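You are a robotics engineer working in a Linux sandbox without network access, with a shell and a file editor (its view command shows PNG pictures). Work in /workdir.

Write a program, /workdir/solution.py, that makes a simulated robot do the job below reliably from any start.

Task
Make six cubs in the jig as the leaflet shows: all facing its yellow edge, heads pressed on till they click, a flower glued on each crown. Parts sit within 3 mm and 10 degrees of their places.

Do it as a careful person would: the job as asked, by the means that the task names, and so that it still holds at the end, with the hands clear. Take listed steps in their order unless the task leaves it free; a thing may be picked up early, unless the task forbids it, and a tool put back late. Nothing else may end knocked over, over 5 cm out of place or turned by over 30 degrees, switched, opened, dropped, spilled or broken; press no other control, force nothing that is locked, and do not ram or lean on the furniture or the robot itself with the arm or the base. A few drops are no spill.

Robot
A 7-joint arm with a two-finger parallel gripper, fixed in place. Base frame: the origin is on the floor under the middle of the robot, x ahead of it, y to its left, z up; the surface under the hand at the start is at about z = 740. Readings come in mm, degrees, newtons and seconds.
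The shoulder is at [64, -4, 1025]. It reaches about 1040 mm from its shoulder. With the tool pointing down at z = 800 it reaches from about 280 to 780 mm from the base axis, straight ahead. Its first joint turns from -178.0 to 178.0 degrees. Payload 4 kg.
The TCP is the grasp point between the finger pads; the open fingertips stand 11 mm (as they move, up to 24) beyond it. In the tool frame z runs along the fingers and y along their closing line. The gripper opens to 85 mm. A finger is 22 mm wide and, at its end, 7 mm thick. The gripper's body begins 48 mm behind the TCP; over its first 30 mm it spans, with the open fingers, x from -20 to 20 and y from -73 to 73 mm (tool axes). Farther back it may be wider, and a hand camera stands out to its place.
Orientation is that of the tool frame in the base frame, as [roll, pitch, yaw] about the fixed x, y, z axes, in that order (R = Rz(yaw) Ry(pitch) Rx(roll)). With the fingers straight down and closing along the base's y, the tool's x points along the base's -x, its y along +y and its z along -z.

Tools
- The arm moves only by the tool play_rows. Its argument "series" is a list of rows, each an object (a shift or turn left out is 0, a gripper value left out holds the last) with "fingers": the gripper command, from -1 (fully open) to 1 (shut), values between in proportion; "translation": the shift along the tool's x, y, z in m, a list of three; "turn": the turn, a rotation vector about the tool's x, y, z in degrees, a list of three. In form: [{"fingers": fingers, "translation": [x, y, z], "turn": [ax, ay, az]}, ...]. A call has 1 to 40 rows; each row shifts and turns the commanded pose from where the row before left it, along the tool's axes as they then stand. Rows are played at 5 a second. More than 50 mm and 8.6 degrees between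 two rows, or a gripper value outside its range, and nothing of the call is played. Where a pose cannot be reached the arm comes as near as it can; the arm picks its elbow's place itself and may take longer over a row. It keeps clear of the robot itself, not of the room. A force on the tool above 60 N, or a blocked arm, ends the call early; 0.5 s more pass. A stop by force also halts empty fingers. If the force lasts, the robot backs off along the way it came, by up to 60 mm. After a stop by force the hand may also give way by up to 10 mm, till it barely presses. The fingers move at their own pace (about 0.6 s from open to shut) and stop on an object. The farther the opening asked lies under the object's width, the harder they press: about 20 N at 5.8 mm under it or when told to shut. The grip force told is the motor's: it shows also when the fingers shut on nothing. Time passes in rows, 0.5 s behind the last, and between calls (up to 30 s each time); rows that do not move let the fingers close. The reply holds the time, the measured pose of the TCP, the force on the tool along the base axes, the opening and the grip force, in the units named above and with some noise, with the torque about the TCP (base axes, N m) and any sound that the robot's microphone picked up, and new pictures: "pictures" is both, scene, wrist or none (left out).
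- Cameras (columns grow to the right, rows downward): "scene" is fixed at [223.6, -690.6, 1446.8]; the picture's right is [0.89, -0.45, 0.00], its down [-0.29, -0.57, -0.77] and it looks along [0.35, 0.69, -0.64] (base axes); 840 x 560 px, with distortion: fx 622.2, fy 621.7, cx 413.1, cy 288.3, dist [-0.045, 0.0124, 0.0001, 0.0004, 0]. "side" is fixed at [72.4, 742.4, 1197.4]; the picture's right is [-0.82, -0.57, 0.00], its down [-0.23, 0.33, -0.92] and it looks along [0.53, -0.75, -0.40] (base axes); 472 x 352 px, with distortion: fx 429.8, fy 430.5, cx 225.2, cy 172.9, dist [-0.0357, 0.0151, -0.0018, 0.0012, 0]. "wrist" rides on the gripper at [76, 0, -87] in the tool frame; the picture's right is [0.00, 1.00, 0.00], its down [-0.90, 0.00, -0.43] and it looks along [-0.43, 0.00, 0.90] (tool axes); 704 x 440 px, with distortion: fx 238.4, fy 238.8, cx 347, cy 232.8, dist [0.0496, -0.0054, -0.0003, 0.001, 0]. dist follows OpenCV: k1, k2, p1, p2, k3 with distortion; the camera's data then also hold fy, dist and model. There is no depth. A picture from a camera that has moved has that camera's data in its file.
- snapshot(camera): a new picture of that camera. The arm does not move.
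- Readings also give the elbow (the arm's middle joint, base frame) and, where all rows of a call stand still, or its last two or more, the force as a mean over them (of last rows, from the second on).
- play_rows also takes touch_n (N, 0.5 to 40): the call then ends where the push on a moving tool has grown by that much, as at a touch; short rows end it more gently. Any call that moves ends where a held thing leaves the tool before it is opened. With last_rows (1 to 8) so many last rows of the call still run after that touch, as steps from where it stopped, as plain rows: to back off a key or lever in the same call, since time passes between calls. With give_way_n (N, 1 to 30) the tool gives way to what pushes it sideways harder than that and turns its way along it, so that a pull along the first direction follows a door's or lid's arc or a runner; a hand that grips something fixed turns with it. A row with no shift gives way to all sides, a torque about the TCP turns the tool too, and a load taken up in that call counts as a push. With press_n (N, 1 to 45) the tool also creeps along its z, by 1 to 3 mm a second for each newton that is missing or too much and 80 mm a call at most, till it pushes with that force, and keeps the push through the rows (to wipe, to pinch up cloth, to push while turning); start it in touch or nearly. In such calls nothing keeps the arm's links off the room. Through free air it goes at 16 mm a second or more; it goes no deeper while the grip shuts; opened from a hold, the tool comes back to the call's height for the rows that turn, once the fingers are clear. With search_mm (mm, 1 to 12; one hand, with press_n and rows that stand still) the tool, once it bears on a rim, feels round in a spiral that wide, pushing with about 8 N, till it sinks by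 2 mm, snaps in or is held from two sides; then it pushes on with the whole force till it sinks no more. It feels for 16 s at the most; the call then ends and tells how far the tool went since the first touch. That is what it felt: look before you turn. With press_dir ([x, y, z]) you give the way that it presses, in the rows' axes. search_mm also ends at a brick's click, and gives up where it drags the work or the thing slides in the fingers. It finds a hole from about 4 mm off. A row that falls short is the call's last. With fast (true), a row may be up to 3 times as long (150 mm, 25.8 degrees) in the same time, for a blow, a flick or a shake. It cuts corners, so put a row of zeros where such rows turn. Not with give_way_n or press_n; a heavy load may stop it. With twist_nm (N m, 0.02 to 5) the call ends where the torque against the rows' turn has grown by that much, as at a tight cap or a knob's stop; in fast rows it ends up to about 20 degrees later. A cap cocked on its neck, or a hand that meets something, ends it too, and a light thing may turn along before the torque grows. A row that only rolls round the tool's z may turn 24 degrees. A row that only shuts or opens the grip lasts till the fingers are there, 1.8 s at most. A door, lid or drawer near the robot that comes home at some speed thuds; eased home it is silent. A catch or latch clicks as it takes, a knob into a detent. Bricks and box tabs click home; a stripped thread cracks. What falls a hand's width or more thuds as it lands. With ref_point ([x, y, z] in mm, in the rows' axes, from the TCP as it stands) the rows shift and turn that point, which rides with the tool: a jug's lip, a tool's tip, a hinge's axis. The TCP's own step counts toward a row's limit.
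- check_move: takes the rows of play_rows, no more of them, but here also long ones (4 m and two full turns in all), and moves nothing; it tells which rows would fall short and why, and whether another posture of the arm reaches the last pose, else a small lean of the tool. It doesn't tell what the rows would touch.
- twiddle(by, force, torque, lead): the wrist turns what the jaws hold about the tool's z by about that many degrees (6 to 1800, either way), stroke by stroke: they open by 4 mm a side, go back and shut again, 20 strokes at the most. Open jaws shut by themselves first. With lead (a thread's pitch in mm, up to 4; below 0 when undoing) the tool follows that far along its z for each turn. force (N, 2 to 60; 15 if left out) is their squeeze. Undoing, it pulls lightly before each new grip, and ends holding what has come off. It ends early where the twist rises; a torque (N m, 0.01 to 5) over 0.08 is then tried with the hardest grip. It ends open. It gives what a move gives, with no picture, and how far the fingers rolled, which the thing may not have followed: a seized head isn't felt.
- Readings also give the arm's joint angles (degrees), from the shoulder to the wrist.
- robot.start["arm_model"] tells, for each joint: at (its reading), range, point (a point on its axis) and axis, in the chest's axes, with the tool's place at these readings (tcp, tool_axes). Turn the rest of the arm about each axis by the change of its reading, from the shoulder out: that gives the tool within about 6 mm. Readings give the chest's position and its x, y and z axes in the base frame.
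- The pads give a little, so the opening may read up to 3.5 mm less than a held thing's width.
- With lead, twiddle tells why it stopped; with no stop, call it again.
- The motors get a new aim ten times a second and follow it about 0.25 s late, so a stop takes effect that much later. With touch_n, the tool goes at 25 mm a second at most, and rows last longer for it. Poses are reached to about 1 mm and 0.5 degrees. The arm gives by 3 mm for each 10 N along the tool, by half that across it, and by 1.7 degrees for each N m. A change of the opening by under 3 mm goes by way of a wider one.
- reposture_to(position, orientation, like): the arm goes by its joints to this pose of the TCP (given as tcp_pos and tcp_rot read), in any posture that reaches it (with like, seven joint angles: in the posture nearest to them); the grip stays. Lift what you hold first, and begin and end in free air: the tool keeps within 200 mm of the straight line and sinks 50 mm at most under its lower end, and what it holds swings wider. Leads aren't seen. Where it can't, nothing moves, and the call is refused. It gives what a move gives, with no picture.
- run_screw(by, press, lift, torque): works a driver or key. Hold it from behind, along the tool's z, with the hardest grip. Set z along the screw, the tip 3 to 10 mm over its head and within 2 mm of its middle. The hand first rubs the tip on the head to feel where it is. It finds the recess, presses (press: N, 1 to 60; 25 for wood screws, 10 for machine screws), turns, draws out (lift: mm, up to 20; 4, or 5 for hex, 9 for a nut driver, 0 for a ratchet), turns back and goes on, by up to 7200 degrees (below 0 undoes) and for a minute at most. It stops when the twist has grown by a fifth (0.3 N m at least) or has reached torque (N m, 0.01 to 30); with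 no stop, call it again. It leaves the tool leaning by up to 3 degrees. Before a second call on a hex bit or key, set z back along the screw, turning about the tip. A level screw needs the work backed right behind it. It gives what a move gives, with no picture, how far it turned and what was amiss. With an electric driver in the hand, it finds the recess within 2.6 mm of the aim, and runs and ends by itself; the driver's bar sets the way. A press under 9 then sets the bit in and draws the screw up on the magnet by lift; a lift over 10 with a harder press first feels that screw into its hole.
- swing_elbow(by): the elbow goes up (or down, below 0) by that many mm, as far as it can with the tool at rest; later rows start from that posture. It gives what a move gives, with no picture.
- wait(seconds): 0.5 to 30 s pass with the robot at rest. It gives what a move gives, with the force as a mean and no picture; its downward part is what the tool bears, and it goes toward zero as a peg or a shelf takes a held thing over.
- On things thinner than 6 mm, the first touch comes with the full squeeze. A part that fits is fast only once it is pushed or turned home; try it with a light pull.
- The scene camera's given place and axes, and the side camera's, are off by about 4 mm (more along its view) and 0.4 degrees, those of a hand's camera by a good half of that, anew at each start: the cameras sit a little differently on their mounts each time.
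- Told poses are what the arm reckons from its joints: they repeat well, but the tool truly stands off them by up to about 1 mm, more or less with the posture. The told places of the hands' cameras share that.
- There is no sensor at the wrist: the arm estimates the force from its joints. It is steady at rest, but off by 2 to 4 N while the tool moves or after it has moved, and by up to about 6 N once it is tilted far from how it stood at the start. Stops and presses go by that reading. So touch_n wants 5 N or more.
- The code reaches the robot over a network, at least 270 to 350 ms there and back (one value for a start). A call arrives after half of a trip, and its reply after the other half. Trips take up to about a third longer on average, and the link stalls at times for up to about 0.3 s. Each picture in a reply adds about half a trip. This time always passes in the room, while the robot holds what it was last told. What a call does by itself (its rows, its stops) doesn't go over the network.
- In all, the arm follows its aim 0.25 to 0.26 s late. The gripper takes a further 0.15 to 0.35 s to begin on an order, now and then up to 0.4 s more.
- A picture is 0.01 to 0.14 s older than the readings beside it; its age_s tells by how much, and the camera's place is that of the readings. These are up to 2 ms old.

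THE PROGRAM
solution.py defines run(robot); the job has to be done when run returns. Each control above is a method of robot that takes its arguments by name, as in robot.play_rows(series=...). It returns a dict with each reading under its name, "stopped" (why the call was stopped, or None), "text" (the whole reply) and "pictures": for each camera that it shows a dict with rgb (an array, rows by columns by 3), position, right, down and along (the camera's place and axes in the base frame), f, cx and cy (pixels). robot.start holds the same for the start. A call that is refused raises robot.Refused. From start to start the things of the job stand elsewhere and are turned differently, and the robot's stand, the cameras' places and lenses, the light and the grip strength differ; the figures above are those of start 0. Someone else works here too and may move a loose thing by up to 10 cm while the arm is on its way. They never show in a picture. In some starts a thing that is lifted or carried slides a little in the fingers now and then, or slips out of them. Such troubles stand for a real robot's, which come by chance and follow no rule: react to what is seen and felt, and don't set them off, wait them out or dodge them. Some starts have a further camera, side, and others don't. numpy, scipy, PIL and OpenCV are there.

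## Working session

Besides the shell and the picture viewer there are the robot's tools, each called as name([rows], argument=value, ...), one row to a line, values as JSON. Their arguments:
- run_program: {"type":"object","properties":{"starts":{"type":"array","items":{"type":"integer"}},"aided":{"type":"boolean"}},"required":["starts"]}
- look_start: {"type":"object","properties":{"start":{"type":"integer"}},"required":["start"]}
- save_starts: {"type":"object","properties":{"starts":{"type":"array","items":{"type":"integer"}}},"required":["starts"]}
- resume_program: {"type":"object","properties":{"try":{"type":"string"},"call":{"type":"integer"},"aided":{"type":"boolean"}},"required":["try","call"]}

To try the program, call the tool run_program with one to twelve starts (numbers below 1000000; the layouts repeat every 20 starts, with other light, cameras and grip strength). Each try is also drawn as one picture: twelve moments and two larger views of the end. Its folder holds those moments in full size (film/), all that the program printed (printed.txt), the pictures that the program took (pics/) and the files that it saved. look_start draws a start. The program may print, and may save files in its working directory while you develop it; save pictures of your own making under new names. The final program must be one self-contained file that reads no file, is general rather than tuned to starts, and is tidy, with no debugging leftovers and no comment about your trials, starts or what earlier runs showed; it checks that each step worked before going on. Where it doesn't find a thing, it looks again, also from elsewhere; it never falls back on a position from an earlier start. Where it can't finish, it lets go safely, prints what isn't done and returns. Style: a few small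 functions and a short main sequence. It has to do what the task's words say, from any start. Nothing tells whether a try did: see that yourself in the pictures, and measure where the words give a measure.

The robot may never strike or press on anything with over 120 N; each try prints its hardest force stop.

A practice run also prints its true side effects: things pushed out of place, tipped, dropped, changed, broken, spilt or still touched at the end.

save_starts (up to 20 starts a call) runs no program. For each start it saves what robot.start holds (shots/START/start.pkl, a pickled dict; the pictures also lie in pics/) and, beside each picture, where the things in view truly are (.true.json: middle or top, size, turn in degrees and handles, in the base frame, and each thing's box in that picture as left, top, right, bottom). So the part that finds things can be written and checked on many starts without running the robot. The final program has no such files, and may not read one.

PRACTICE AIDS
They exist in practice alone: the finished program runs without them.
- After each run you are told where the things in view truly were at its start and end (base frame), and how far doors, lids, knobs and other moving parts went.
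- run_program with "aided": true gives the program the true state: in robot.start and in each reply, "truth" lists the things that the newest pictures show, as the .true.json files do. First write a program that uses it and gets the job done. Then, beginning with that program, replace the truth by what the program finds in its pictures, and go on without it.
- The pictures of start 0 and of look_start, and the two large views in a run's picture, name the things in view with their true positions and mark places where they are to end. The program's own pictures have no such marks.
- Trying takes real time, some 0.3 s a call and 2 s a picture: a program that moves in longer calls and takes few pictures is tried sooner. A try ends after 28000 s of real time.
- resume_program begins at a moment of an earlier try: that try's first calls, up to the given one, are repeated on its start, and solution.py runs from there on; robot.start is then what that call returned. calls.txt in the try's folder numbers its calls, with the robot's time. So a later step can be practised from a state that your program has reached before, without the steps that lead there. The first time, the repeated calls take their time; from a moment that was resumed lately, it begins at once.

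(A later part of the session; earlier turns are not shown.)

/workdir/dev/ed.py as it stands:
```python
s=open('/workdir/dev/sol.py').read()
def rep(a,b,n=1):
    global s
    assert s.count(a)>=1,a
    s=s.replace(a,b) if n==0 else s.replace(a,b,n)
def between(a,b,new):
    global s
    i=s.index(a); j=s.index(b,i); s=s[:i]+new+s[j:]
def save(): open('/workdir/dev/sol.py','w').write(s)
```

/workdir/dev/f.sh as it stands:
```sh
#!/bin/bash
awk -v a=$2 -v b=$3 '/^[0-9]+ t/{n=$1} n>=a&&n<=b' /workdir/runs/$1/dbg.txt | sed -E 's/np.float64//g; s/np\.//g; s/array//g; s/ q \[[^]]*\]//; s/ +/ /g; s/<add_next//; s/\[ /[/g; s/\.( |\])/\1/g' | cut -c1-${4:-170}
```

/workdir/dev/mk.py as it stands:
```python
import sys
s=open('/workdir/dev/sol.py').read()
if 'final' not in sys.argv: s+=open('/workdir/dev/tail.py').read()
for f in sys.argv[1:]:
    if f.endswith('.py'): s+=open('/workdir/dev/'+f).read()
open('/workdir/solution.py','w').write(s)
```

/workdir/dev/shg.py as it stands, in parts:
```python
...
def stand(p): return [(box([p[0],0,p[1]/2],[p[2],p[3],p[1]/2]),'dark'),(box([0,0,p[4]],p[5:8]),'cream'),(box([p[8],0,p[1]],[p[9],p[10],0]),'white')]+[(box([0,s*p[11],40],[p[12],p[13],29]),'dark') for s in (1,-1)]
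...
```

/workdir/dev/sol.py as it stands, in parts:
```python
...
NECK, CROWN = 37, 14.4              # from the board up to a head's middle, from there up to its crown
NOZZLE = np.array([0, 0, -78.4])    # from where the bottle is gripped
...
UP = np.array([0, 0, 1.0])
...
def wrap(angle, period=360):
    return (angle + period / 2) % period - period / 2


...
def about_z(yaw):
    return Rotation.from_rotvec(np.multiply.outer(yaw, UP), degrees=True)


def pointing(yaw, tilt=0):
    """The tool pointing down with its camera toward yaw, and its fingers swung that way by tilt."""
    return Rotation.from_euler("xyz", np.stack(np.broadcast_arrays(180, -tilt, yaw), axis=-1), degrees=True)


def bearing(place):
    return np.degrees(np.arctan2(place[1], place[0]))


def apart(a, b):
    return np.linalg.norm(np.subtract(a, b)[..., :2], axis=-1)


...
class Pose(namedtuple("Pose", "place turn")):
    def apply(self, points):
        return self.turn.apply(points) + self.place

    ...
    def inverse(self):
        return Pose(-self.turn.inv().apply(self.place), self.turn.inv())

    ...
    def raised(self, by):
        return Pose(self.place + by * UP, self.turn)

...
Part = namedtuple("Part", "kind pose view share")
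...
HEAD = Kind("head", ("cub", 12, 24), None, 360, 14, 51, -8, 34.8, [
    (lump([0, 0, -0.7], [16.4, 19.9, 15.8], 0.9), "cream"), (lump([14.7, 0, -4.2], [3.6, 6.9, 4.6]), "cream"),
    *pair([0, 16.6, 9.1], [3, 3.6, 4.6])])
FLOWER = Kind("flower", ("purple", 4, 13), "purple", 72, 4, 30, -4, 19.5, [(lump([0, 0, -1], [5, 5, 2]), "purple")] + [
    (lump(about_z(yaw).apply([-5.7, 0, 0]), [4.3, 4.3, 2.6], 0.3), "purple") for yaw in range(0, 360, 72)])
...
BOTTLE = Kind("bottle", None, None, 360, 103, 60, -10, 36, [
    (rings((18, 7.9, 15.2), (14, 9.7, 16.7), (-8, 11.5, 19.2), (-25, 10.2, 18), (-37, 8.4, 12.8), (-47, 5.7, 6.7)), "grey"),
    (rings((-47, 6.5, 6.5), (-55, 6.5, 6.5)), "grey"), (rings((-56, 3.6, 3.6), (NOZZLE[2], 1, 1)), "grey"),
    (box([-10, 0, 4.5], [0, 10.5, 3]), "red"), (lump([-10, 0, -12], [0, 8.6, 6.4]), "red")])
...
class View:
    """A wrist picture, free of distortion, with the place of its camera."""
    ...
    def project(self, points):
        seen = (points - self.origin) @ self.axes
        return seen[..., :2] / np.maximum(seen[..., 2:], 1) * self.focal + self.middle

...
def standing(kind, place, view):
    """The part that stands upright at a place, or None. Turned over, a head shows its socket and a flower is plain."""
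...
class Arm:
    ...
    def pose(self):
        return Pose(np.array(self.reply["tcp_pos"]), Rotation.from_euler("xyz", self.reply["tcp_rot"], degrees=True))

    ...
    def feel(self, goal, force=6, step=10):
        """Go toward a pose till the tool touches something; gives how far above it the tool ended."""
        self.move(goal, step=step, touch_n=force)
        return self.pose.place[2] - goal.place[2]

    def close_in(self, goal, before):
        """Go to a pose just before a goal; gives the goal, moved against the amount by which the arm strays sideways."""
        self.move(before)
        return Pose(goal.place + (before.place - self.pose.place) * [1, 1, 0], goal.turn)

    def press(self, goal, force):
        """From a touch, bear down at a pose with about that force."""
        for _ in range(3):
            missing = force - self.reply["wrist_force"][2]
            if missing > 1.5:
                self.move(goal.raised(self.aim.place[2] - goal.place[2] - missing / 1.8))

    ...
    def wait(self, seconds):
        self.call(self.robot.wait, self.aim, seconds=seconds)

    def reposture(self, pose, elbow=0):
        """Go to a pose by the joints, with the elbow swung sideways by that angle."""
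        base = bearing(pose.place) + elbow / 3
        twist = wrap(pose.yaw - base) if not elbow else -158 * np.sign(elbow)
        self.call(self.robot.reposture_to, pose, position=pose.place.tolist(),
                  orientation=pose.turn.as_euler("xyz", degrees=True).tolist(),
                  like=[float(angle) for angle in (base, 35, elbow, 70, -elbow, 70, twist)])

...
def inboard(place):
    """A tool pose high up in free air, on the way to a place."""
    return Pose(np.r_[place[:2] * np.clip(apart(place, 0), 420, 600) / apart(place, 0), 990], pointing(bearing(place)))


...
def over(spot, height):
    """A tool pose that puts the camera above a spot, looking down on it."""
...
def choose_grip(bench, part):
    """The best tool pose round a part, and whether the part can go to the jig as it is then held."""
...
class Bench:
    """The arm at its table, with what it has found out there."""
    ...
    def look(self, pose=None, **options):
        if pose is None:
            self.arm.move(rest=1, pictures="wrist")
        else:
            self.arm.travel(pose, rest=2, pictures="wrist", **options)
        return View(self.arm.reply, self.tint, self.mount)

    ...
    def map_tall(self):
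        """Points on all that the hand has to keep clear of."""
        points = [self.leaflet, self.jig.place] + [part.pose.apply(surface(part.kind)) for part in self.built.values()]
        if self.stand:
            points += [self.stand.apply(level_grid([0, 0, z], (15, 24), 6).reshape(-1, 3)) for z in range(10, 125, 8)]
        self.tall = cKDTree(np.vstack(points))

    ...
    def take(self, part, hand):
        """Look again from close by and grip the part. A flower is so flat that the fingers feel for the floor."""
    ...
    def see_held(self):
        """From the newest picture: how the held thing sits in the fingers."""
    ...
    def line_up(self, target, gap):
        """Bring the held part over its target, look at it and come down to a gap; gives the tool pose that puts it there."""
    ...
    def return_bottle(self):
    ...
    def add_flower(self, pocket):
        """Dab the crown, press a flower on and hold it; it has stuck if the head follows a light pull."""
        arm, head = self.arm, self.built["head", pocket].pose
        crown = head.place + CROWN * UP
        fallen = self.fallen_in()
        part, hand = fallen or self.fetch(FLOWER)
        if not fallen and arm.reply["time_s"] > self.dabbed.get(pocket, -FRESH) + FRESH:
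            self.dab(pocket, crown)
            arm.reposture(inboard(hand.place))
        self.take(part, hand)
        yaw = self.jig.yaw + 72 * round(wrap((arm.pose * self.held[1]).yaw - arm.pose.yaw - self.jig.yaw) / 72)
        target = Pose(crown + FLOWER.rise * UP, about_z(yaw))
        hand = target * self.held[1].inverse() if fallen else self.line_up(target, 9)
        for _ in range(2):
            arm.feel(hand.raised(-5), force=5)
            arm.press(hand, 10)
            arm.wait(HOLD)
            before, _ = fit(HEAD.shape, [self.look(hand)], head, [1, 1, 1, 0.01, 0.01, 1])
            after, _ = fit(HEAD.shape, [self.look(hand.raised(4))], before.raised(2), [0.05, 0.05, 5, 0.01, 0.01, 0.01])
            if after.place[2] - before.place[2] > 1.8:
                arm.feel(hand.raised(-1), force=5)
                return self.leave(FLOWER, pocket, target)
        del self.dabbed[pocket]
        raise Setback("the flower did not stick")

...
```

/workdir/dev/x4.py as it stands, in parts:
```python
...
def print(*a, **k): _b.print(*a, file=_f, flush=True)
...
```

```bash
cd /workdir/dev; grep -B1 -A2 "see_held bottle" ../runs/035_start47/dbg.txt | sed -E 's/ +/ /g' | cut -c1-170; ls ../runs/035_start47; cat ../runs/035_start47/printed.txt | tail -5; grep -n -i "glue\|dab" ../runs/035_start47/calls.txt | head
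```

```text
326 t960 look<dab<add_flower n10 [540. -24.8 935.2] [-180. 27. -168.] F [-0. -0. -1.] w 36.3 12.5 q [-1, 16, 10, 117, -32, 24, -130] 
 fit see_held bottle [548. -23.9 922.2] yaw 12.5 lean 1.5 share 0.30 
327 t961 close_in<dab<add_flower n1 [538.9 -25.2 904.5] [-180. 27. -168.] F [ 0. 0. -0.] w 36.3 12.8 q [-5, 19, 5, 120, -38, 18, -123] 
328 t964 feel<dab<add_flower n6 [540.3 -25.1 893.9] [-180. 27. -168.] F [-1. 0. 2.] w 36.3 13.3 q [-6, 21, 3, 120, -40, 16, -121] STOP 
329 t966 look<return_bottle<dab n11 [ 747.7 -179.2 945.1] [-179. 28. -168.] F [-0. -1. -1.] w 36.3 12.8 q [-13, 43, 15, 68, -34, 48, -127] 
 fit see_held bottle [ 758.4 -177.7 931.2] yaw 11.9 lean 2.7 share 0.32 
330 t968 return_bottle<dab<add_flower n1 [ 744.5 -180.9 900.9] [ 180. 31. -169.] F [ 0. -1. -2.] w 36.3 12.5 q [-16, 44, 9, 75, -37, 39, -121] 
331 t971 feel<return_bottle<dab n5 [ 746.1 -180.8 853.7] [ 180. 31. -169.] F [ 1. -0. 0.] w 36.3 12.7 q [-18, 48, 6, 77, -40, 33, -117] 
--
358 t1052 look<dab<add_flower n11 [538.5 38. 935.1] [ 180. 27. -161.] F [-1. -0. -1.] w 36.3 11.1 q [5, 16, 8, 117, -30, 24, -132] 
 fit see_held bottle [542.7 39. 921.5] yaw 18.7 lean 6.4 share 0.36 
359 t1054 close_in<dab<add_flower n1 [532.1 36.1 905.2] [-180. 27. -161.] F [-1. -1. -1.] w 36.3 11.3 q [0, 19, 1, 121, -34, 17, -127] 
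360 t1056 feel<dab<add_flower n6 [532.2 36.8 894.7] [-180. 27. -161.] F [-1. -2. 0.] w 36.3 11.7 q [-2, 20, 0, 121, -36, 15, -125] STOP 
361 t1059 look<return_bottle<dab n12 [ 750.6 -179.7 947. ] [ 179. 21. -168.] F [-0. -0. -2.] w 36.3 11.5 q [-12, 48, 16, 55, -28, 62, -135] 
 fit see_held bottle [ 753. -179.6 933.5] yaw 11.2 lean 0.2 share 0.30 
362 t1060 return_bottle<dab<add_flower n2 [ 751.4 -179.8 902. ] [ 179. 21. -168.] F [ 1. 0. -0.] w 36.3 11.0 q [-13, 50, 14, 59, -28, 56, -133] 
363 t1063 feel<return_bottle<dab n5 [ 752.2 -179.6 855.7] [ 179. 21. -167.] F [0. 0. 1.] w 36.3 11.0 q [-13, 53, 13, 62, -29, 50, -131] 
--
401 t1170 look<dab<add_flower n12 [539.8 102.6 935. ] [ 180. 27. -154.] F [-1. 0. -1.] w 36.3 13.0 q [12, 17, 7, 115, -29, 23, -135] 
 fit see_held bottle [545.5 104.7 921.3] yaw 26.5 lean 1.2 share 0.37 
402 t1172 close_in<dab<add_flower n1 [537.7 101.7 905.4] [ 180. 27. -154.] F [-1. 0. -1.] w 36.3 12.9 q [7, 20, 1, 118, -32, 17, -131] 
403 t1174 feel<dab<add_flower n6 [538.7 102.4 894.7] [-180. 27. -154.] F [-1. -1. 4.] w 36.3 12.9 q [6, 21, 0, 119, -33, 15, -129] 
404 t1177 look<return_bottle<dab n13 [ 748.3 -180.6 947.4] [ 179. 26. -169.] F [-1. 1. -1.] w 36.3 14.0 q [-13, 44, 14, 64, -31, 53, -131] 
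 fit see_held bottle [ 756.7 -178.8 931.8] yaw 11.7 lean 2.5 share 0.40 
405 t1179 return_bottle<dab<add_flower n1 [ 746.3 -181.2 904.8] [ 179. 29. -169.] F [-1. -1. 0.] w 36.3 13.8 q [-16, 46, 10, 71, -35, 44, -125] 
406 t1182 feel<return_bottle<dab n5 [ 747.3 -181.5 857.5] [ 179. 29. -169.] F [ 1. -0. -0.] w 36.3 13.1 q [-17, 49, 8, 73, -37, 38, -121] 
--
434 t1261 look<dab<add_flower n9 [599.7 -25. 933.7] [-180. 27. -167.] F [-1. -0. -1.] w 36.3 11.2 q [0, 23, 10, 107, -30, 27, -134] 
 fit see_held bottle [604.1 -24.7 921.1] yaw 14.9 lean 7.2 share 0.34 
435 t1262 close_in<dab<add_flower n1 [591.6 -27.2 903.1] [-180. 27. -167.] F [-1. -0. -1.] w 36.3 11.0 q [-3, 25, 6, 110, -34, 22, -129] 
436 t1265 feel<dab<add_flower n6 [592.7 -27. 893.8] [-180. 27. -167.] F [-1. -0. -0.] w 36.3 11.2 q [-4, 26, 5, 111, -35, 20, -127] STOP 
437 t1268 look<return_bottle<dab n10 [ 749.8 -179.5 944.6] [ 180. 20. -170.] F [-1. 1. -1.] w 36.3 11.3 q [-11, 48, 18, 55, -27, 63, -139] 
 fit see_held bottle [ 754.1 -178.8 929.6] yaw 12.2 lean 2.6 share 0.39 
438 t1269 return_bottle<dab<add_flower n1 [ 748.1 -180.5 900.5] [ 179. 22. -170.] F [-0. 0. -2.] w 36.3 11.0 q [-12, 49, 16, 62, -30, 53, -133] 
439 t1272 feel<return_bottle<dab n5 [ 748. -180.6 854.8] [ 179. 22. -170.] F [ 1. -1. 0.] w 36.3 11.4 q [-13, 51, 13, 66, -31, 47, -131] 
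--
483 t1400 look<dab<add_flower n10 [600.4 39.2 935.2] [ 180. 27. -162.] F [-0. 0. -2.] w 36.0 11.1 q [5, 23, 9, 106, -28, 27, -136] 
 fit see_held bottle [606.3 39.9 922.5] yaw 23.8 lean 3.3 share 0.34 
484 t1401 close_in<dab<add_flower n1 [596.7 36.2 904.8] [ 180. 27. -162.] F [ 0. -0. -1.] w 36.0 11.4 q [2, 25, 5, 109, -32, 22, -131] 
485 t1404 feel<dab<add_flower n6 [597.7 36.5 895.4] [ 180. 27. -162.] F [-1. -0. 1.] w 36.0 11.3 q [1, 26, 4, 110, -33, 20, -130] STOP 
486 t1407 look<return_bottle<dab n11 [ 746.9 -178.6 946.3] [-178. 24. -172.] F [ 0. 0. -1.] w 36.0 11.3 q [-9, 44, 19, 64, -29, 52, -137] 
 fit see_held bottle [ 755.6 -179.1 931.2] yaw 12.2 lean 2.8 share 0.35 
487 t1408 return_bottle<dab<add_flower n1 [ 743.1 -180.2 906.2] [-178. 27. -172.] F [-0. -0. 0.] w 36.0 11.0 q [-12, 44, 14, 72, -31, 42, -132] 
488 t1411 feel<return_bottle<dab n5 [ 743.7 -179.8 855.6] [-178. 27. -172.] F [ 2. -0. -1.] w 36.0 11.4 q [-13, 48, 11, 75, -34, 35, -128] 
calls.txt
dbg.txt
film
film.png
fit_0.jpg
fit_1.jpg
fit_2.jpg
fit_3.jpg
fit_4.jpg
fit_5.jpg
fit_6.jpg
grips.jpg
pics
pics.pkl
printed.txt
solution.py
```

```bash
cd /workdir/dev; cat > bz.py <<'E'
import sys,pickle,re
from sol import *
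def load(run):
    out={}
    with open(f'/workdir/runs/{run}/pics.pkl','rb') as f:
        while True:
            try: d=pickle.load(f)
            except EOFError: break
            out[d['n']]=d
    return out
def dec(d):
    d=dict(d); d['pictures']={c:{**p,'rgb':cv2.imdecode(p['rgb'],1)} for c,p in d['pictures'].items()}; return d
if __name__=='__main__':
    P=load(sys.argv[1]); ims=[]
    for n in map(int,sys.argv[2:]):
        d=dec(P[n]); im=d['pictures']['wrist']['rgb'][:,:,::-1]
        ims.append(cv2.resize(im[150:440,230:470],None,fx=2,fy=2,interpolation=cv2.INTER_CUBIC))
    cv2.imwrite('a.png',np.hstack(ims))
E
python bz.py 035_start47 434 483 486; python - <<'E'
import cv2,numpy as np
a=cv2.imread('/workdir/dev/a.png'); b=cv2.imread('/workdir/runs/035_start47/fit_6.jpg'); print(a.shape,b.shape)
E
```

```text
(580, 1440, 3) (180, 1800, 3)
```

View /workdir/dev/a.png

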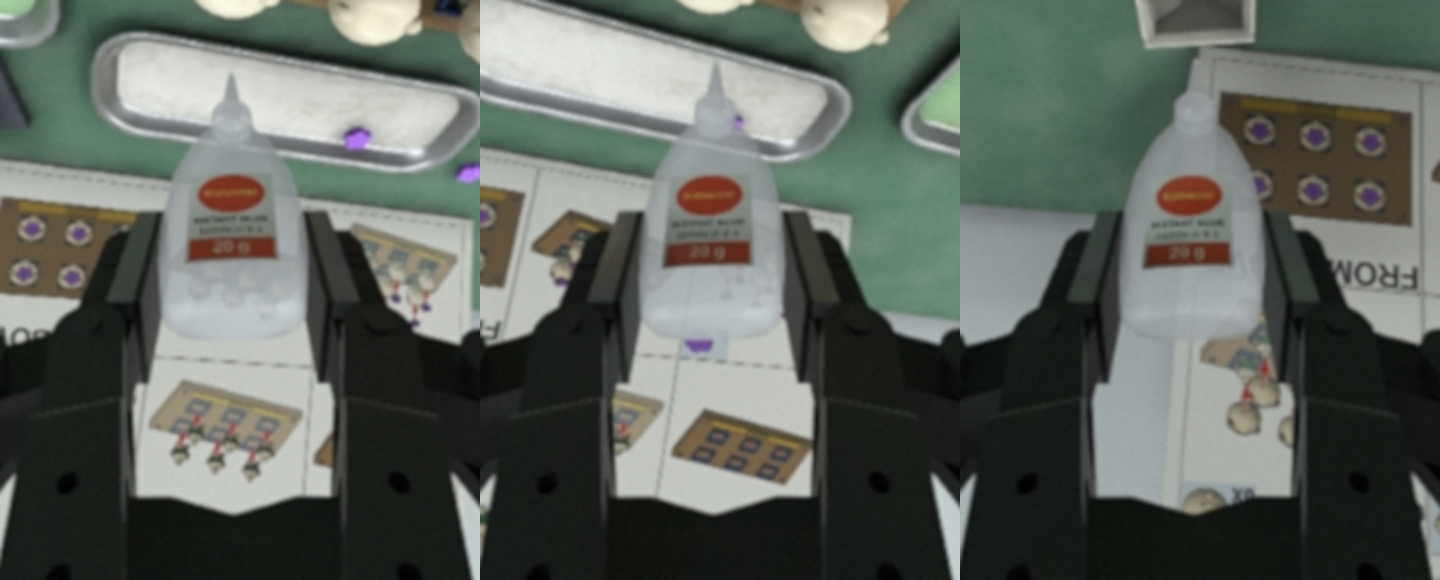

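View /workdir/runs/035_start47/fit_6.jpg

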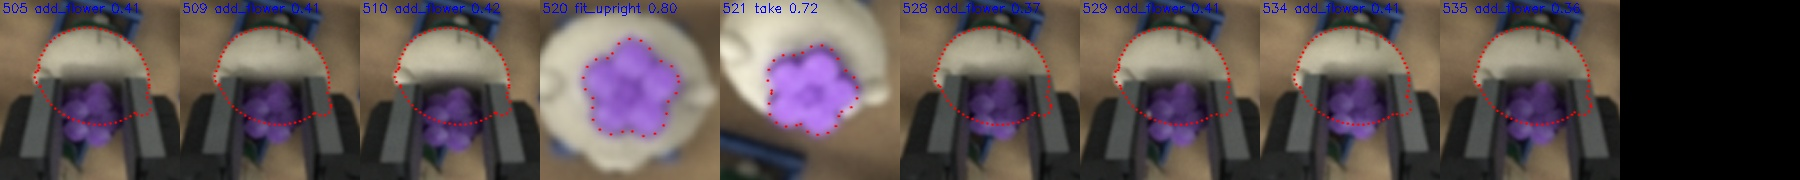

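```bash
cd /workdir/dev; cat > dabs.py <<'E'
import glob,re,numpy as np,sys
from sol import *
rows=[]
def nums(s): return [float(x) for x in re.findall(r'-?\d+\.?\d*',s)]
for f in sorted(glob.glob('/workdir/runs/0[2-9]*/dbg.txt')):
    L=open(f).read().split('\n'); cur=None
    for i,l in enumerate(L):
        m=re.match(r'(\d+) t(\d+) (\S+) n\d+ \[([^]]*)\] \[([^]]*)\] F \[([^]]*)\]',l)
        if m and m[3].startswith('look<dab'): look=nums(m[4]),nums(m[5])
        if m and m[3].startswith('feel<dab'):
            fit_=[x for x in L[i-4:i] if 'see_held bottle' in x]
            cur=dict(run=f.split('/')[3],n=int(m[1]),t=int(m[2]),p=nums(m[4]),r=nums(m[5]),F=nums(m[6]),stop='STOP' in l,fit=nums(fit_[-1].split('bottle')[1]) if fit_ else None,look=look,dt=None,waits=0,ok=True); rows.append(cur)
        elif m and cur and m[3].startswith('feel<add_flower') and cur['dt'] is None: cur['dt']=int(m[2])-cur['t']; cur['fp']=nums(m[4])
        elif m and cur and m[3].startswith('wait<add_flower'): cur['waits']+=1
        elif cur and 'did not stick' in l: cur['ok']=False
R=[r for r in rows if r['dt'] is not None]
print(len(rows),len(R)); dt=np.array([r['dt'] for r in R]); print(np.percentile(dt,[0,5,25,50,75,90,95,99,100]))
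for r in R:
    if not r['ok'] or r['waits']>1 or r['dt']>38: print(r['run'],r['n'],'dt',r['dt'],'waits',r['waits'],r['ok'],r['p'],r['F'],r['stop'],r['fit'])
print(np.percentile([r['p'][2] for r in R],[0,5,25,50,75,95,100]), np.mean([r['stop'] for r in R]))
E
python dabs.py
```

```text
258 207
[32. 33. 34. 35. 36. 37. 38. 40. 52.]
021_start10 492 dt 52 waits 1 True [601.8, 201.1, 893.8] [0.0, 0.0, 4.0] True [606.2, 201.6, 923.1, 4.3, 1.4, 0.4]
021_start16 293 dt 40 waits 1 True [534.4, 86.1, 894.2] [1.0, -2.0, 1.0] True [544.2, 90.0, 922.4, 24.7, 3.1, 0.39]
021_start17 369 dt 33 waits 1 False [602.4, -76.1, 894.2] [-2.0, 0.0, 1.0] True [604.0, -75.6, 924.1, 7.7, 1.8, 0.44]
021_start17 407 dt 34 waits 1 False [602.0, -75.8, 893.8] [-2.0, 0.0, -0.0] True [603.2, -75.8, 925.5, 7.2, 1.8, 0.45]
021_start18 412 dt 34 waits 1 False [600.0, -11.6, 894.4] [-3.0, 2.0, 0.0] True [605.9, -11.1, 922.7, 12.8, 1.9, 0.3]
025_start5 427 dt 39 waits 1 True [599.9, 27.3, 894.2] [-2.0, -1.0, 2.0] True [605.7, 27.0, 922.6, -14.8, 0.5, 0.5]
034_start1105 339 dt 40 waits 1 True [597.9, 29.3, 895.2] [-1.0, -0.0, 0.0] True [604.7, 28.0, 923.7, -12.9, 2.7, 0.45]
034_start1105 463 dt 39 waits 1 True [592.7, 155.1, 894.8] [-1.0, -0.0, -1.0] True [602.7, 155.0, 922.8, -2.0, 7.9, 0.44]
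035_start45 571 dt 40 waits 1 True [535.2, 151.3, 893.3] [-1.0, -1.0, -0.0] True [542.4, 152.7, 921.8, -0.0, 2.8, 0.41]
035_start47 436 dt 34 waits 2 True [592.7, -27.0, 893.8] [-1.0, -0.0, -0.0] True [604.1, -24.7, 921.1, 14.9, 7.2, 0.34]
035_start47 485 dt 33 waits 4 False [597.7, 36.5, 895.4] [-1.0, -0.0, 1.0] True [606.3, 39.9, 922.5, 23.8, 3.3, 0.34]
035_start50 641 dt 39 waits 1 True [600.3, 203.1, 894.1] [-1.0, -1.0, -1.0] True [606.6, 202.6, 922.8, 1.9, 1.2, 0.45]
[893.  893.7 894.1 894.4 894.7 895.2 895.9] 0.9371980676328503
```

```bash
cd /workdir/dev; ./f.sh 035_start47 443 464 200 | grep -v "held ower\|fit fit_upright"; echo; grep -h "fit add_flower" ../runs/03[45]*/dbg.txt | sed -E 's/.*head \[ *([0-9.-]+) +([0-9.-]+) +([0-9.]+) *\].*/\3/' | paste - - | awk '{d=$2-$1; a[sprintf("%.1f",int(d*2+100.5)/2-50)]++} END{for(k in a) print k, a[k]}' | sort -n | tr '\n' ';'
```

```text
443 t1285 look<take<add_flower n8 [362.9 113 820.7] [-180 -0 7] F [-1 0 0] w 30.3 0.0 
 fit take flower [363.3 113 744.1] yaw 25.4 lean 0.0 share 0.60 | true [363.0, 113.0, 744.0] yaw -119 tilt 0 err [0.3 -0 0.1] 0
444 t1286 close_in<take<add_flower n1 [363.5 112.9 796.3] [-180 0 8] F [1 0 0] w 30.3 0.0 
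445 t1289 feel<take<add_flower n4 [363.7 113.2 763.3] [-180 0 8] F [0 -0 1] w 30.3 0.1 STOP 
446 t1290 take<add_flower n1 [363.5 113 764.4] [180 -0 7] F [0 -0 -0] w 30.3 0.1 
447 t1291 grip<take<add_flower n1 [363.1 113.1 764.5] [180 -0 7] F [0 1 0] w 19.5 33.4 
448 t1293 carry<line_up<add_flower n3 [363.4 112.4 789.6] [180 -0 7] F [1 1 -2] w 19.5 33.6 
449 t1296 carry<line_up<add_flower n13 [605.1 -25.7 854.8] [180 -0 18] F [-0 -0 -0] w 19.5 34.2 
 fit see_held flower [605.9 -26 833.9] yaw 36.1 lean 0.2 share 0.57 | true [605.0, -26.0, 834.0] yaw -108 tilt 0 err [0.9 0 -0.1] 0
450 t1298 close_in<line_up<add_flower n1 [605.5 -24.5 840 ] [180 -0 18] F [1 0 -0] w 19.5 33.7 
451 t1299 feel<add_flower n2 [604.7 -24.5 829.8] [180 -0 18] F [-0 -0 0] w 19.5 33.7 STOP 
452 t1300 press<add_flower n1 [606.7 -24.3 829.5] [180 -0 18] F [-3 0 9] w 19.5 33.6 
453 t1317 wait<add_flower n0 [607.3 -23.9 829.2] [180 -0 18] F [-2 -0 9] w 19.5 34.0 
454 t1318 look<add_flower n3 [606.8 -24.1 829.6] [180 -0 18] F [-0 0 0] w 19.5 33.5 
 fit add_flower head [607.7 -24.4 790.3] yaw 179.7 lean 0.0 share 0.43 
455 t1320 look<add_flower n3 [606.3 -24.1 833.9] [180 -0 18] F [-0 0 -0] w 19.5 33.7 
 fit add_flower head [607.7 -24.4 791.2] yaw 179.7 lean 0.0 share 0.40 
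456 t1322 feel<add_flower n1 [606.4 -24.3 829.8] [180 -0 18] F [0 0 1] w 19.5 33.8 STOP 
457 t1323 press<add_flower n1 [606.9 -24.4 829.5] [180 -1 18] F [-1 0 8] w 19.5 34.0 
458 t1324 press<add_flower n1 [607.2 -24.1 829.4] [180 -1 18] F [-1 0 11] w 19.5 33.6 
459 t1340 wait<add_flower n0 [607.3 -23.6 829.4] [180 -1 18] F [-1 -0 10] w 19.5 33.7 
460 t1342 look<add_flower n3 [606.3 -24 829.8] [180 -1 18] F [1 0 0] w 19.5 33.6 
 fit add_flower head [607.6 -24 790.3] yaw 179.7 lean 0.0 share 0.41 
461 t1344 look<add_flower n3 [606.1 -24.2 833.7] [180 -1 18] F [0 -0 -1] w 19.5 33.9 
 fit add_flower head [607.6 -24 795.4] yaw 179.7 lean 0.0 share 0.38 
462 t1345 feel<add_flower n1 [606.5 -24.1 829.5] [180 -1 18] F [-1 0 2] w 19.5 33.6 
463 t1346 grip<let_go<leave n1 [606.3 -24.1 828.5] [180 -0 18] F [-0 -0 -1] w 30.3 0.1 
464 t1348 look<let_go<leave n4 [606.2 -24 869.1] [180 -0 18] F [-0 0 -1] w 30.3 0.0 
 fit leave flower [606.5 -24.9 809.2] yaw 36.4 lean 0.0 share 0.69 | true [605.0, -25.0, 809.0] yaw -108 tilt 1 err [1.5 0.1 0.2] 0

-1.0 1;-0.5 1;0.0 1;0.5 1;1.0 1;2.0 2;2.5 3;3.0 3;3.5 16;4.0 38;4.5 31;5.0 27;5.5 15;6.0 4;6.5 3;
```

```bash
cd /workdir/dev; sed -n '482,504p' ../runs/035_start47/calls.txt | cut -c1-200; grep -E "calibrate|colour_cast" ../runs/035_start47/dbg.txt; grep "fit leave head" ../runs/035_start47/dbg.txt | cut -c1-160; grep -m1 "feel<get_bearings" ../runs/035_start47/dbg.txt; cat x3.py | head -40
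```

```text
482 1397.3 s play_rows
483 1400.1 s play_rows
484 1401.4 s play_rows
485 1403.7 s play_rows
486 1406.7 s play_rows
487 1408.1 s play_rows
488 1410.8 s play_rows
489 1412.2 s play_rows
490 1413.8 s play_rows
491 1421.0 s reposture_to
492 1423.0 s play_rows
493 1424.2 s play_rows
494 1426.7 s play_rows
495 1427.7 s play_rows
496 1429.5 s play_rows
497 1430.9 s play_rows
498 1434.0 s play_rows
499 1435.3 s play_rows
500 1436.8 s play_rows
501 1437.8 s play_rows
502 1438.8 s play_rows
503 1455.6 s wait
504 1457.0 s play_rows
    colour_cast [array([-0.,  0.])]
    calibrate [array([ 0. ,  0.2,  2.2, -0.3,  0.2,  0.1]), (array([575.2,  39.8, 759.2]), np.float64(-179.8), 180)]
    fit leave head [545.4 -24.  790.8] yaw -179.3 lean 0.1 share 0.47 
    fit leave head [544.8  39.7 790.8] yaw 179.6 lean 0.0 share 0.52 | true [543.0, 39.0, 791.0] yaw -180 tilt 0 err [ 0.7  0.7 -0.2] -0
    fit leave head [545.2 104.  790.8] yaw -179.6 lean 0.0 share 0.51 | true [543.0, 104.0, 791.0] yaw -180 tilt 0 err [ 1.1 -0.  -0.2] 0
    fit leave head [606.6 -24.5 790.8] yaw 179.8 lean 0.0 share 0.47 
    fit leave head [606.7  39.8 790.8] yaw 179.6 lean 0.0 share 0.56 | true [605.0, 39.0, 791.0] yaw -180 tilt 0 err [ 0.6  0.8 -0.2] -0
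    fit leave head [606.7 104.4 790.8] yaw 179.2 lean 0.0 share 0.55 | true [605.0, 104.0, 791.0] yaw 179 tilt 0 err [ 0.6  0.4 -0.2] 0
11 t38 feel<get_bearings n4 [423.7 -39.7 763.7] [-180.    0.    0.] F [-0. -1.  2.] w 0.0 24.4 q [-19, 37, -17, 121, 26, 24, -19] STOP 
import numpy as np
HOLD=6.5
def run(robot):
    def show(l,r):
        p=np.array(r['tcp_pos'])
        T=[(t['name'][-4:],t['centre'],t['tilt']) for t in r.get('truth',[]) if np.hypot(*(np.array(t['centre'])-p)[:2])<8]
        print(l,r['tcp_pos'],r['wrist_force'],T,r.get('heard') or '')
    show('p',robot.play_rows(series=[{'translation':[0,0,0.0015]}]))
    show('w',robot.wait(seconds=HOLD))
    for i in range(2):
        show(i,robot.play_rows(series=[{'translation':[0,0,-0.001]}]*7,pictures='wrist'))
```

```bash
cd /workdir/dev; python - <<'E'
from ed import *
rep("        del self.dabbed[pocket]\n","        self.dabbed.pop(pocket, None)\n")
save()
E
cat > x6.py <<'E'

OFFSET=[0,0,0]; HOLDS=[16,16,30]; FORCE=10
def _x(robot):
    b=Bench(robot); arm=b.arm; b.table=739.7; b.mount=np.array([0,0.2,2.2,-0.3,0.2,0.1]); b.jig=Pose(np.array([575.2,39.8,759.2]),about_z(-179.8))
    b.stand=Pose(np.array([751.3,-180.4,740]),about_z(12.1)); b.held=BOTTLE,arm.pose.inverse()*b.stand.raised(BOTTLE.rise+90)
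    b.leaflet=np.array([[1100.,0,740]]); head=Pose(np.array([606.7,39.8,790.8]),about_z(179.6)); b.built['head',4]=Part(HEAD,head,None,1); b.map_tall(); b.low=cKDTree([[0,0,0]])
    crown=head.place+CROWN*UP
    turn = pointing(bearing(crown) + np.copysign(165, arm.reply["joint angles"][6]), -27)
    def nozzle_at(height): return Pose(crown + OFFSET + height * UP - turn.apply(b.held[1].apply(NOZZLE)), turn)
    b.look(nozzle_at(40), height=b.table + 205); b.see_held()
    goal = arm.close_in(nozzle_at(-6), nozzle_at(8)); print('touch',round(arm.feel(goal, force=5, step=2.5),1), arm.pose.place, (arm.pose*b.held[1]).apply(NOZZLE))
    b.look(); b.look(arm.aim.raised(20))
    b.return_bottle(); arm.reposture(inboard(np.array([421,39.7,765])))
    v=b.look(over(np.array([421,39.7,744.2]),b.table+270),width=85); part=standing(FLOWER,np.array([421,39.7,744.2]),v); hand,_=choose_grip(b,part); b.take(part,hand)
    yaw = b.jig.yaw + 72 * round(wrap((arm.pose * b.held[1]).yaw - arm.pose.yaw - b.jig.yaw) / 72)
    target = Pose(crown + FLOWER.rise * UP, about_z(yaw)); hand=b.line_up(target,9)
    def tr(): return [(t['name'][-4:],t['centre']) for t in arm.reply.get('truth',[]) if apart(t['centre'],crown)<10]
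    for h in HOLDS:
        arm.feel(hand.raised(-5), force=5); arm.press(hand, FORCE); arm.wait(h); print(h,arm.reply['wrist_force'],end=' ')
        b.look(hand); b.look(hand.raised(4)); print(tr())
_run=_x
E
python mk.py x6.py
```

```text
(no output)
```

resume_program(try="035_start47", call=482, aided=true)

```text
start 47: the program ran to its end; ended at 1528 s after 38 calls; force stops 0; side effects: cub flower is still touched; picture: runs/036_start47/film.png
truly, at the start (base frame, mm): large cub body middle [562.0, 494.0, 755.0], turned 10.0 degrees; large flower middle [363.0, 113.0, 744.0], turned -29.0 degrees; large cub body middle [656.0, 294.0, 759.0], turned 62.0 degrees; large flower middle [656.0, 169.0, 744.0], turned -43.0 degrees; large cub body middle [725.0, 280.0, 755.0], turned -128.0 degrees; large flower middle [735.0, 97.0, 748.0], turned 103.0 degrees; large cub body middle [446.0, 132.0, 755.0], turned 12.0 degrees; large flower middle [512.0, 171.0, 744.0], turned 110.0 degrees; large cub body middle [363.0, 252.0, 755.0], turned 150.0 degrees; large flower middle [759.0, 204.0, 744.0], turned 7.0 degrees; large cub body middle [492.0, 420.0, 755.0], turned 108.0 degrees; large flower middle [671.0, -398.0, 744.0], turned 113.0 degrees; large cub head middle [411.0, -304.0, 754.0], turned 125.0 degrees; large cub head middle [744.0, -284.0, 754.0], turned 156.0 degrees; large cub head middle [356.0, -171.0, 754.0], turned 136.0 degrees; large cub head middle [658.0, -210.0, 758.0], turned -1.0 degrees
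truly, at the end (base frame, mm): large cub body middle [543.0, 39.0, 769.0], turned -90.0 degrees; large flower middle [605.0, -25.0, 809.0], turned -18.0 degrees; large cub body middle [605.0, 104.0, 769.0], turned -91.0 degrees; large flower middle [543.0, 39.0, 809.0], turned -18.0 degrees; large cub body middle [604.0, 38.0, 773.0], turned -90.0 degrees; large flower middle [735.0, 97.0, 748.0], turned 103.0 degrees; large cub body middle [543.0, -24.0, 769.0], turned -90.0 degrees; large flower middle [544.0, -25.0, 809.0], turned -162.0 degrees; large cub body middle [543.0, 104.0, 769.0], turned -90.0 degrees; large flower middle [605.0, 37.0, 813.0], turned 54.0 degrees; large cub body middle [605.0, -25.0, 769.0], turned -90.0 degrees; large flower middle [544.0, 104.0, 809.0], turned -162.0 degrees; large cub head middle [603.0, 37.0, 795.0], turned -90.0 degrees; large cub head middle [605.0, 104.0, 791.0], turned -91.0 degrees; large cub head middle [542.0, 39.0, 791.0], turned -90.0 degrees; large cub head middle [542.0, 104.0, 791.0], turned -90.0 degrees
touch 4.8 [597.4  35.8 895.2] [607.2  39.5 804.1]
16 [-0.9, 0.7, 9.5] [('body', [604.0, 38.0, 773.0]), ('ower', [605.0, 38.0, 813.0]), ('head', [603.0, 38.0, 794.0])]
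16 [-0.3, 1.5, 10.2] [('body', [604.0, 38.0, 774.0]), ('ower', [605.0, 37.0, 814.0]), ('head', [604.0, 37.0, 795.0])]
30 [0.1, 2.1, 9.5] [('body', [604.0, 38.0, 773.0]), ('ower', [605.0, 37.0, 813.0]), ('head', [603.0, 37.0, 795.0])]
calls 38 time 1527.3 real 115
```

```bash
cd /workdir/dev; head -12 ../runs/036_start47/dbg.txt | cut -c1-190; python - <<'E'
from bz import *
P=load('036_start47'); ims=[]
for n in sorted(P)[1:3]:
    im=dec(P[n])['pictures']['wrist']['rgb'][:,:,::-1]
    ims.append(cv2.resize(im[130:250,290:410],None,fx=5,fy=5,interpolation=cv2.INTER_CUBIC))
cv2.imwrite('a.png',np.hstack(ims))
E
```

```text
1 t1400 look n10 [599.9  37.4 935.1] [ 180.   27. -161.] F [-1.  0. -2.] w 36.0 10.8 q [5, 23, 9, 106, -29, 27, -135]  
    fit see_held bottle [606.3  38.1 922.2] yaw 24.1 lean 3.2 share 0.34 
2 t1402 close_in n1 [596.4  35.5 904.6] [ 180.   27. -161.] F [-0.  1. -0.] w 36.0 11.7 q [2, 25, 5, 109, -33, 22, -130]  
3 t1404 feel n6 [597.4  35.8 895.2] [ 180.   27. -161.] F [-0. -1. -0.] w 36.0 11.4 q [1, 26, 4, 110, -34, 20, -129] STOP 
4 t1405 look n1 [597.3  35.8 895.2] [ 180.   27. -161.] F [-0. -1. -0.] w 36.0 10.9 q [1, 26, 4, 110, -34, 20, -129]  
5 t1407 look n3 [596.7  35.5 914.9] [ 180.   27. -161.] F [-0.  0. -1.] w 36.0 11.5 q [3, 24, 7, 109, -32, 24, -131]  
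6 t1410 look<return_bottle n10 [ 744.5 -179.9  946.1] [-179.   24. -172.] F [ 0. -1. -0.] w 36.0 11.6 q [-9, 44, 19, 65, -30, 52, -137]  
    fit see_held bottle [ 753.3 -180.   930.6] yaw 11.7 lean 3.1 share 0.36 
7 t1411 return_bottle n1 [ 741.8 -181.1  905.2] [-178.   27. -172.] F [ 0. -0. -1.] w 36.0 11.1 q [-11, 44, 15, 73, -34, 41, -130]  
8 t1414 feel<return_bottle n5 [ 740.8 -180.8  855.1] [-178.   28. -172.] F [2. 1. 0.] w 36.0 11.2 q [-13, 48, 12, 76, -36, 35, -126]  
9 t1415 grip<return_bottle n1 [ 740.8 -180.8  855. ] [-178.   28. -172.] F [ 0.  0. -0.] w 60.3 0.1 q [-13, 48, 12, 76, -36, 35, -126]  
10 t1418 return_bottle n4 [ 663.7 -187.5 1005. ] [-178.   28. -172.] F [-0.  0.  0.] w 60.3 0.0 q [-12, 30, 18, 81, -31, 49, -129]  
```

View /workdir/dev/a.png

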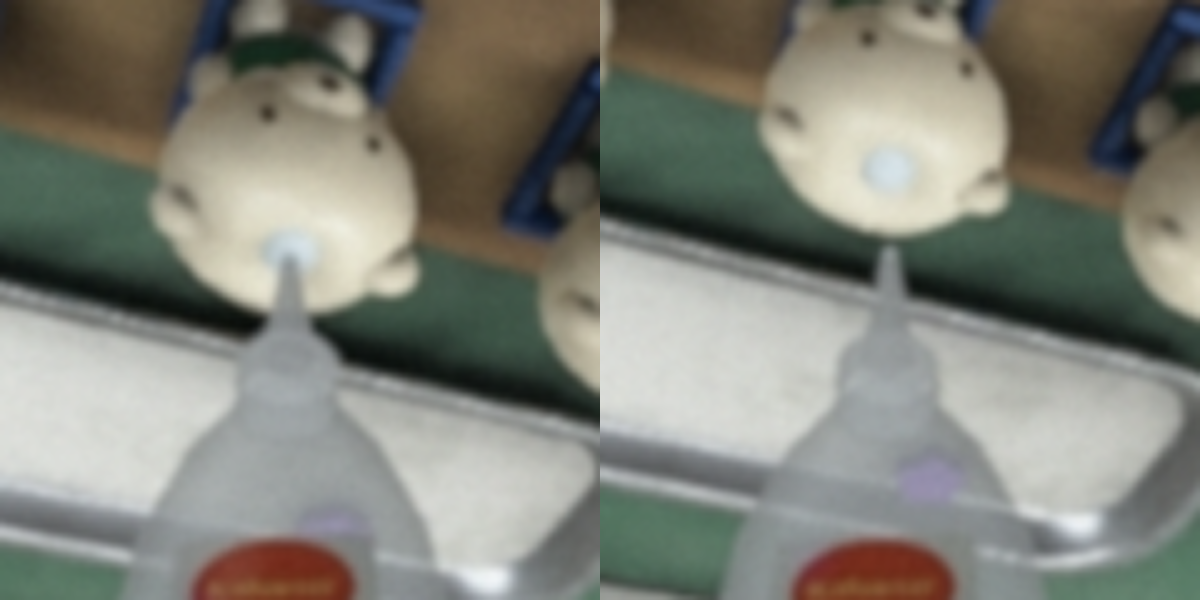

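```bash
cd /workdir/dev; python - <<'E'
from bz import *
P=load('035_start47'); ims=[]
print([(n,P[n]['where'][:2]) for n in P if n>425])
for n,c in ((449,[606.6,-24.5,805]),(498,[606.7,39.8,805]),(492,[606.7,39.8,805]),(476,[606.7,39.8,805]),(486,[606.7,39.8,805]),(443,[606.6,-24.5,805])):
    v=View(dec(P[n]),(0,0),np.array([0,0.2,2.2,-0.3,0.2,0.1])); u=v.project(np.array(c)); k=300/(50*238/np.linalg.norm(v.origin-c))
    ims.append(cv2.warpAffine(v.rgb[:,:,::-1].astype(np.uint8),np.array([[k,0,150-k*u[0]],[0,k,150-k*u[1]]]),(300,300),flags=cv2.INTER_CUBIC)); cv2.putText(ims[-1],str(n),(3,15),0,.6,(0,0,255),2)
cv2.imwrite('a.png',np.hstack(ims))
E
```

```text
[(426, ['look', 'let_go']), (427, ['look', 'examine']), (430, ['look', 'take_bottle']), (434, ['look', 'dab']), (437, ['look', 'return_bottle']), (443, ['look', 'take']), (449, ['carry', 'line_up']), (454, ['look', 'add_flower']), (455, ['look', 'add_flower']), (460, ['look', 'add_flower']), (461, ['look', 'add_flower']), (464, ['look', 'let_go']), (465, ['look', 'examine']), (466, ['look', 'take']), (475, ['look', 'let_go']), (476, ['look', 'examine']), (479, ['look', 'take_bottle']), (483, ['look', 'dab']), (486, ['look', 'return_bottle']), (492, ['look', 'take']), (498, ['carry', 'line_up']), (504, ['look', 'add_flower']), (505, ['look', 'add_flower']), (509, ['look', 'add_flower']), (510, ['look', 'add_flower']), (520, ['look', 'fallen_in']), (521, ['look', 'take']), (528, ['look', 'add_flower']), (529, ['look', 'add_flower']), (534, ['look', 'add_flower']), (535, ['look', 'add_flower'])]
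```

View /workdir/dev/a.png

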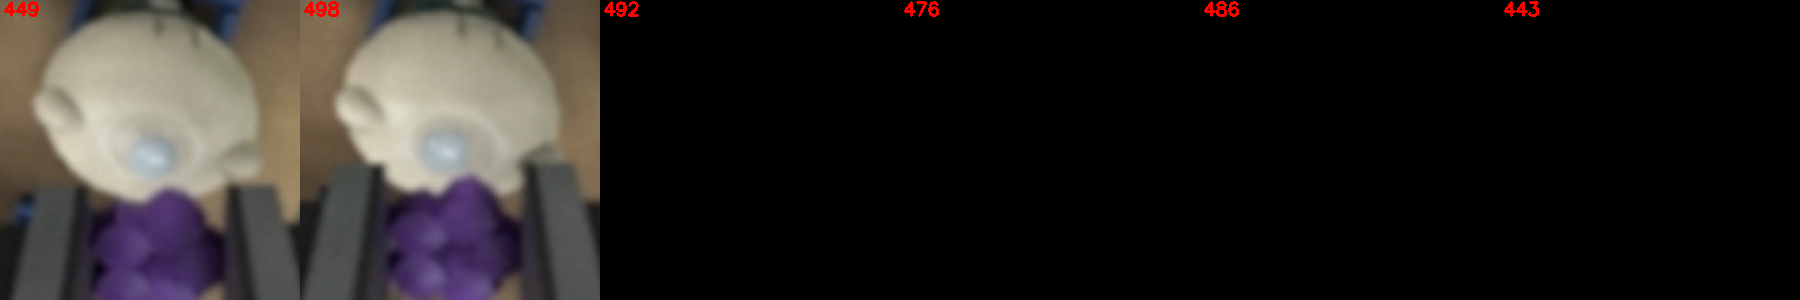

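```bash
cd /workdir/dev; grep -E "^[0-9]+ t[0-9]+ (feel|press|wait)" ../runs/036_start47/dbg.txt | tail -11 | cut -c1-130; sed -i 's/^OFFSET=.*/OFFSET=[0,0,0]; FOFF=[1.5,2.5,0]; HOLDS=[6,10,16]; FORCE=10/; s/target = Pose(crown + FLOWER.rise \* UP/target = Pose(crown + FOFF + FLOWER.rise * UP/; s/    b.look(); b.look(arm.aim.raised(20))//' x6.py; python mk.py x6.py
```

```text
22 t1446 press n1 [608.3  40.1 829.6] [-180.   -0.   18.] F [-2.  1.  8.] w 19.5 34.0 q [-9, 47, -23, 81, 20, 55, -1]  
23 t1447 press n1 [608.5  40.  829.6] [-180.   -0.   18.] F [-2.  1. 10.] w 19.5 33.7 q [-9, 47, -23, 81, 20, 55, -1]  
24 t1464 wait n0 [608.9  39.8 829.4] [180.  -0.  18.] F [-1.  1. 10.] w 19.5 33.6 q [-9, 47, -23, 81, 20, 55, -1]  
27 t1468 feel n1 [607.4  39.9 829.9] [-180.   -0.   18.] F [-0.  0.  0.] w 19.5 33.9 q [-9, 47, -23, 81, 20, 55, -1] STOP 
28 t1469 press n1 [607.6  40.  829.7] [180.  -0.  18.] F [-1.  2.  8.] w 19.5 33.7 q [-8, 47, -23, 81, 20, 55, -1]  
29 t1470 press n1 [608.   39.9 829.7] [180.  -0.  18.] F [-1.  2. 12.] w 19.5 34.0 q [-8, 47, -23, 81, 20, 55, -1]  
30 t1487 wait n0 [608.5  39.7 829.6] [180.  -1.  18.] F [-0.  2. 10.] w 19.5 33.8 q [-8, 46, -23, 81, 20, 55, -1]  
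33 t1492 feel n1 [607.4  39.7 829.7] [180.  -0.  18.] F [-2.  1.  1.] w 19.5 33.8 q [-8, 46, -23, 81, 20, 55, -1] STOP 
34 t1492 press n1 [607.6  38.8 829.5] [-180.   -0.   18.] F [-1.  2.  8.] w 19.5 33.2 q [-9, 47, -23, 81, 20, 55, -1]  
35 t1494 press n1 [607.9  38.7 829.5] [-180.   -0.   18.] F [-2.  2. 10.] w 19.5 33.6 q [-9, 47, -23, 81, 20, 55, -1]  
36 t1524 wait n0 [608.7  38.8 829.7] [-180.   -0.   18.] F [ 0.  2. 10.] w 19.5 33.9 q [-9, 47, -23, 81, 20, 55, -1]  
```

resume_program(try="035_start47", call=482, aided=true)

```text
start 47: the program ran to its end; ended at 1493 s after 36 calls; force stops 0; side effects: cub flower is still touched; picture: runs/037_start47/film.png
truly, at the start (base frame, mm): large cub body middle [562.0, 494.0, 755.0], turned 10.0 degrees; large flower middle [363.0, 113.0, 744.0], turned -29.0 degrees; large cub body middle [656.0, 294.0, 759.0], turned 62.0 degrees; large flower middle [656.0, 169.0, 744.0], turned -43.0 degrees; large cub body middle [725.0, 280.0, 755.0], turned -128.0 degrees; large flower middle [735.0, 97.0, 748.0], turned 103.0 degrees; large cub body middle [446.0, 132.0, 755.0], turned 12.0 degrees; large flower middle [512.0, 171.0, 744.0], turned 110.0 degrees; large cub body middle [363.0, 252.0, 755.0], turned 150.0 degrees; large flower middle [759.0, 204.0, 744.0], turned 7.0 degrees; large cub body middle [492.0, 420.0, 755.0], turned 108.0 degrees; large flower middle [671.0, -398.0, 744.0], turned 113.0 degrees; large cub head middle [411.0, -304.0, 754.0], turned 125.0 degrees; large cub head middle [744.0, -284.0, 754.0], turned 156.0 degrees; large cub head middle [356.0, -171.0, 754.0], turned 136.0 degrees; large cub head middle [658.0, -210.0, 758.0], turned -1.0 degrees
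truly, at the end (base frame, mm): large cub body middle [543.0, 39.0, 769.0], turned -90.0 degrees; large flower middle [605.0, -25.0, 809.0], turned -18.0 degrees; large cub body middle [605.0, 104.0, 769.0], turned -91.0 degrees; large flower middle [543.0, 39.0, 809.0], turned -18.0 degrees; large cub body middle [604.0, 40.0, 772.0], turned -90.0 degrees; large flower middle [735.0, 97.0, 748.0], turned 103.0 degrees; large cub body middle [543.0, -24.0, 769.0], turned -90.0 degrees; large flower middle [544.0, -25.0, 809.0], turned -162.0 degrees; large cub body middle [543.0, 104.0, 769.0], turned -90.0 degrees; large flower middle [606.0, 44.0, 812.0], turned 53.0 degrees; large cub body middle [605.0, -25.0, 769.0], turned -90.0 degrees; large flower middle [544.0, 104.0, 809.0], turned -162.0 degrees; large cub head middle [603.0, 40.0, 794.0], turned -90.0 degrees; large cub head middle [605.0, 104.0, 791.0], turned -91.0 degrees; large cub head middle [542.0, 39.0, 791.0], turned -90.0 degrees; large cub head middle [542.0, 104.0, 791.0], turned -90.0 degrees
touch 4.7 [596.8  38.4 894.6] [606.9  40.4 803.9]
6 [-1.3, 0.1, 9.5] [('body', [604.0, 39.0, 773.0]), ('ower', [607.0, 42.0, 813.0]), ('head', [604.0, 39.0, 795.0])]
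10 [0.6, -0.1, 10.2] [('body', [604.0, 39.0, 773.0]), ('ower', [606.0, 43.0, 813.0]), ('head', [603.0, 39.0, 794.0])]
16 [-1.2, -0.5, 8.1] [('body', [604.0, 40.0, 772.0]), ('ower', [606.0, 44.0, 812.0]), ('head', [603.0, 40.0, 794.0])]
calls 36 time 1493.0 real 90
```

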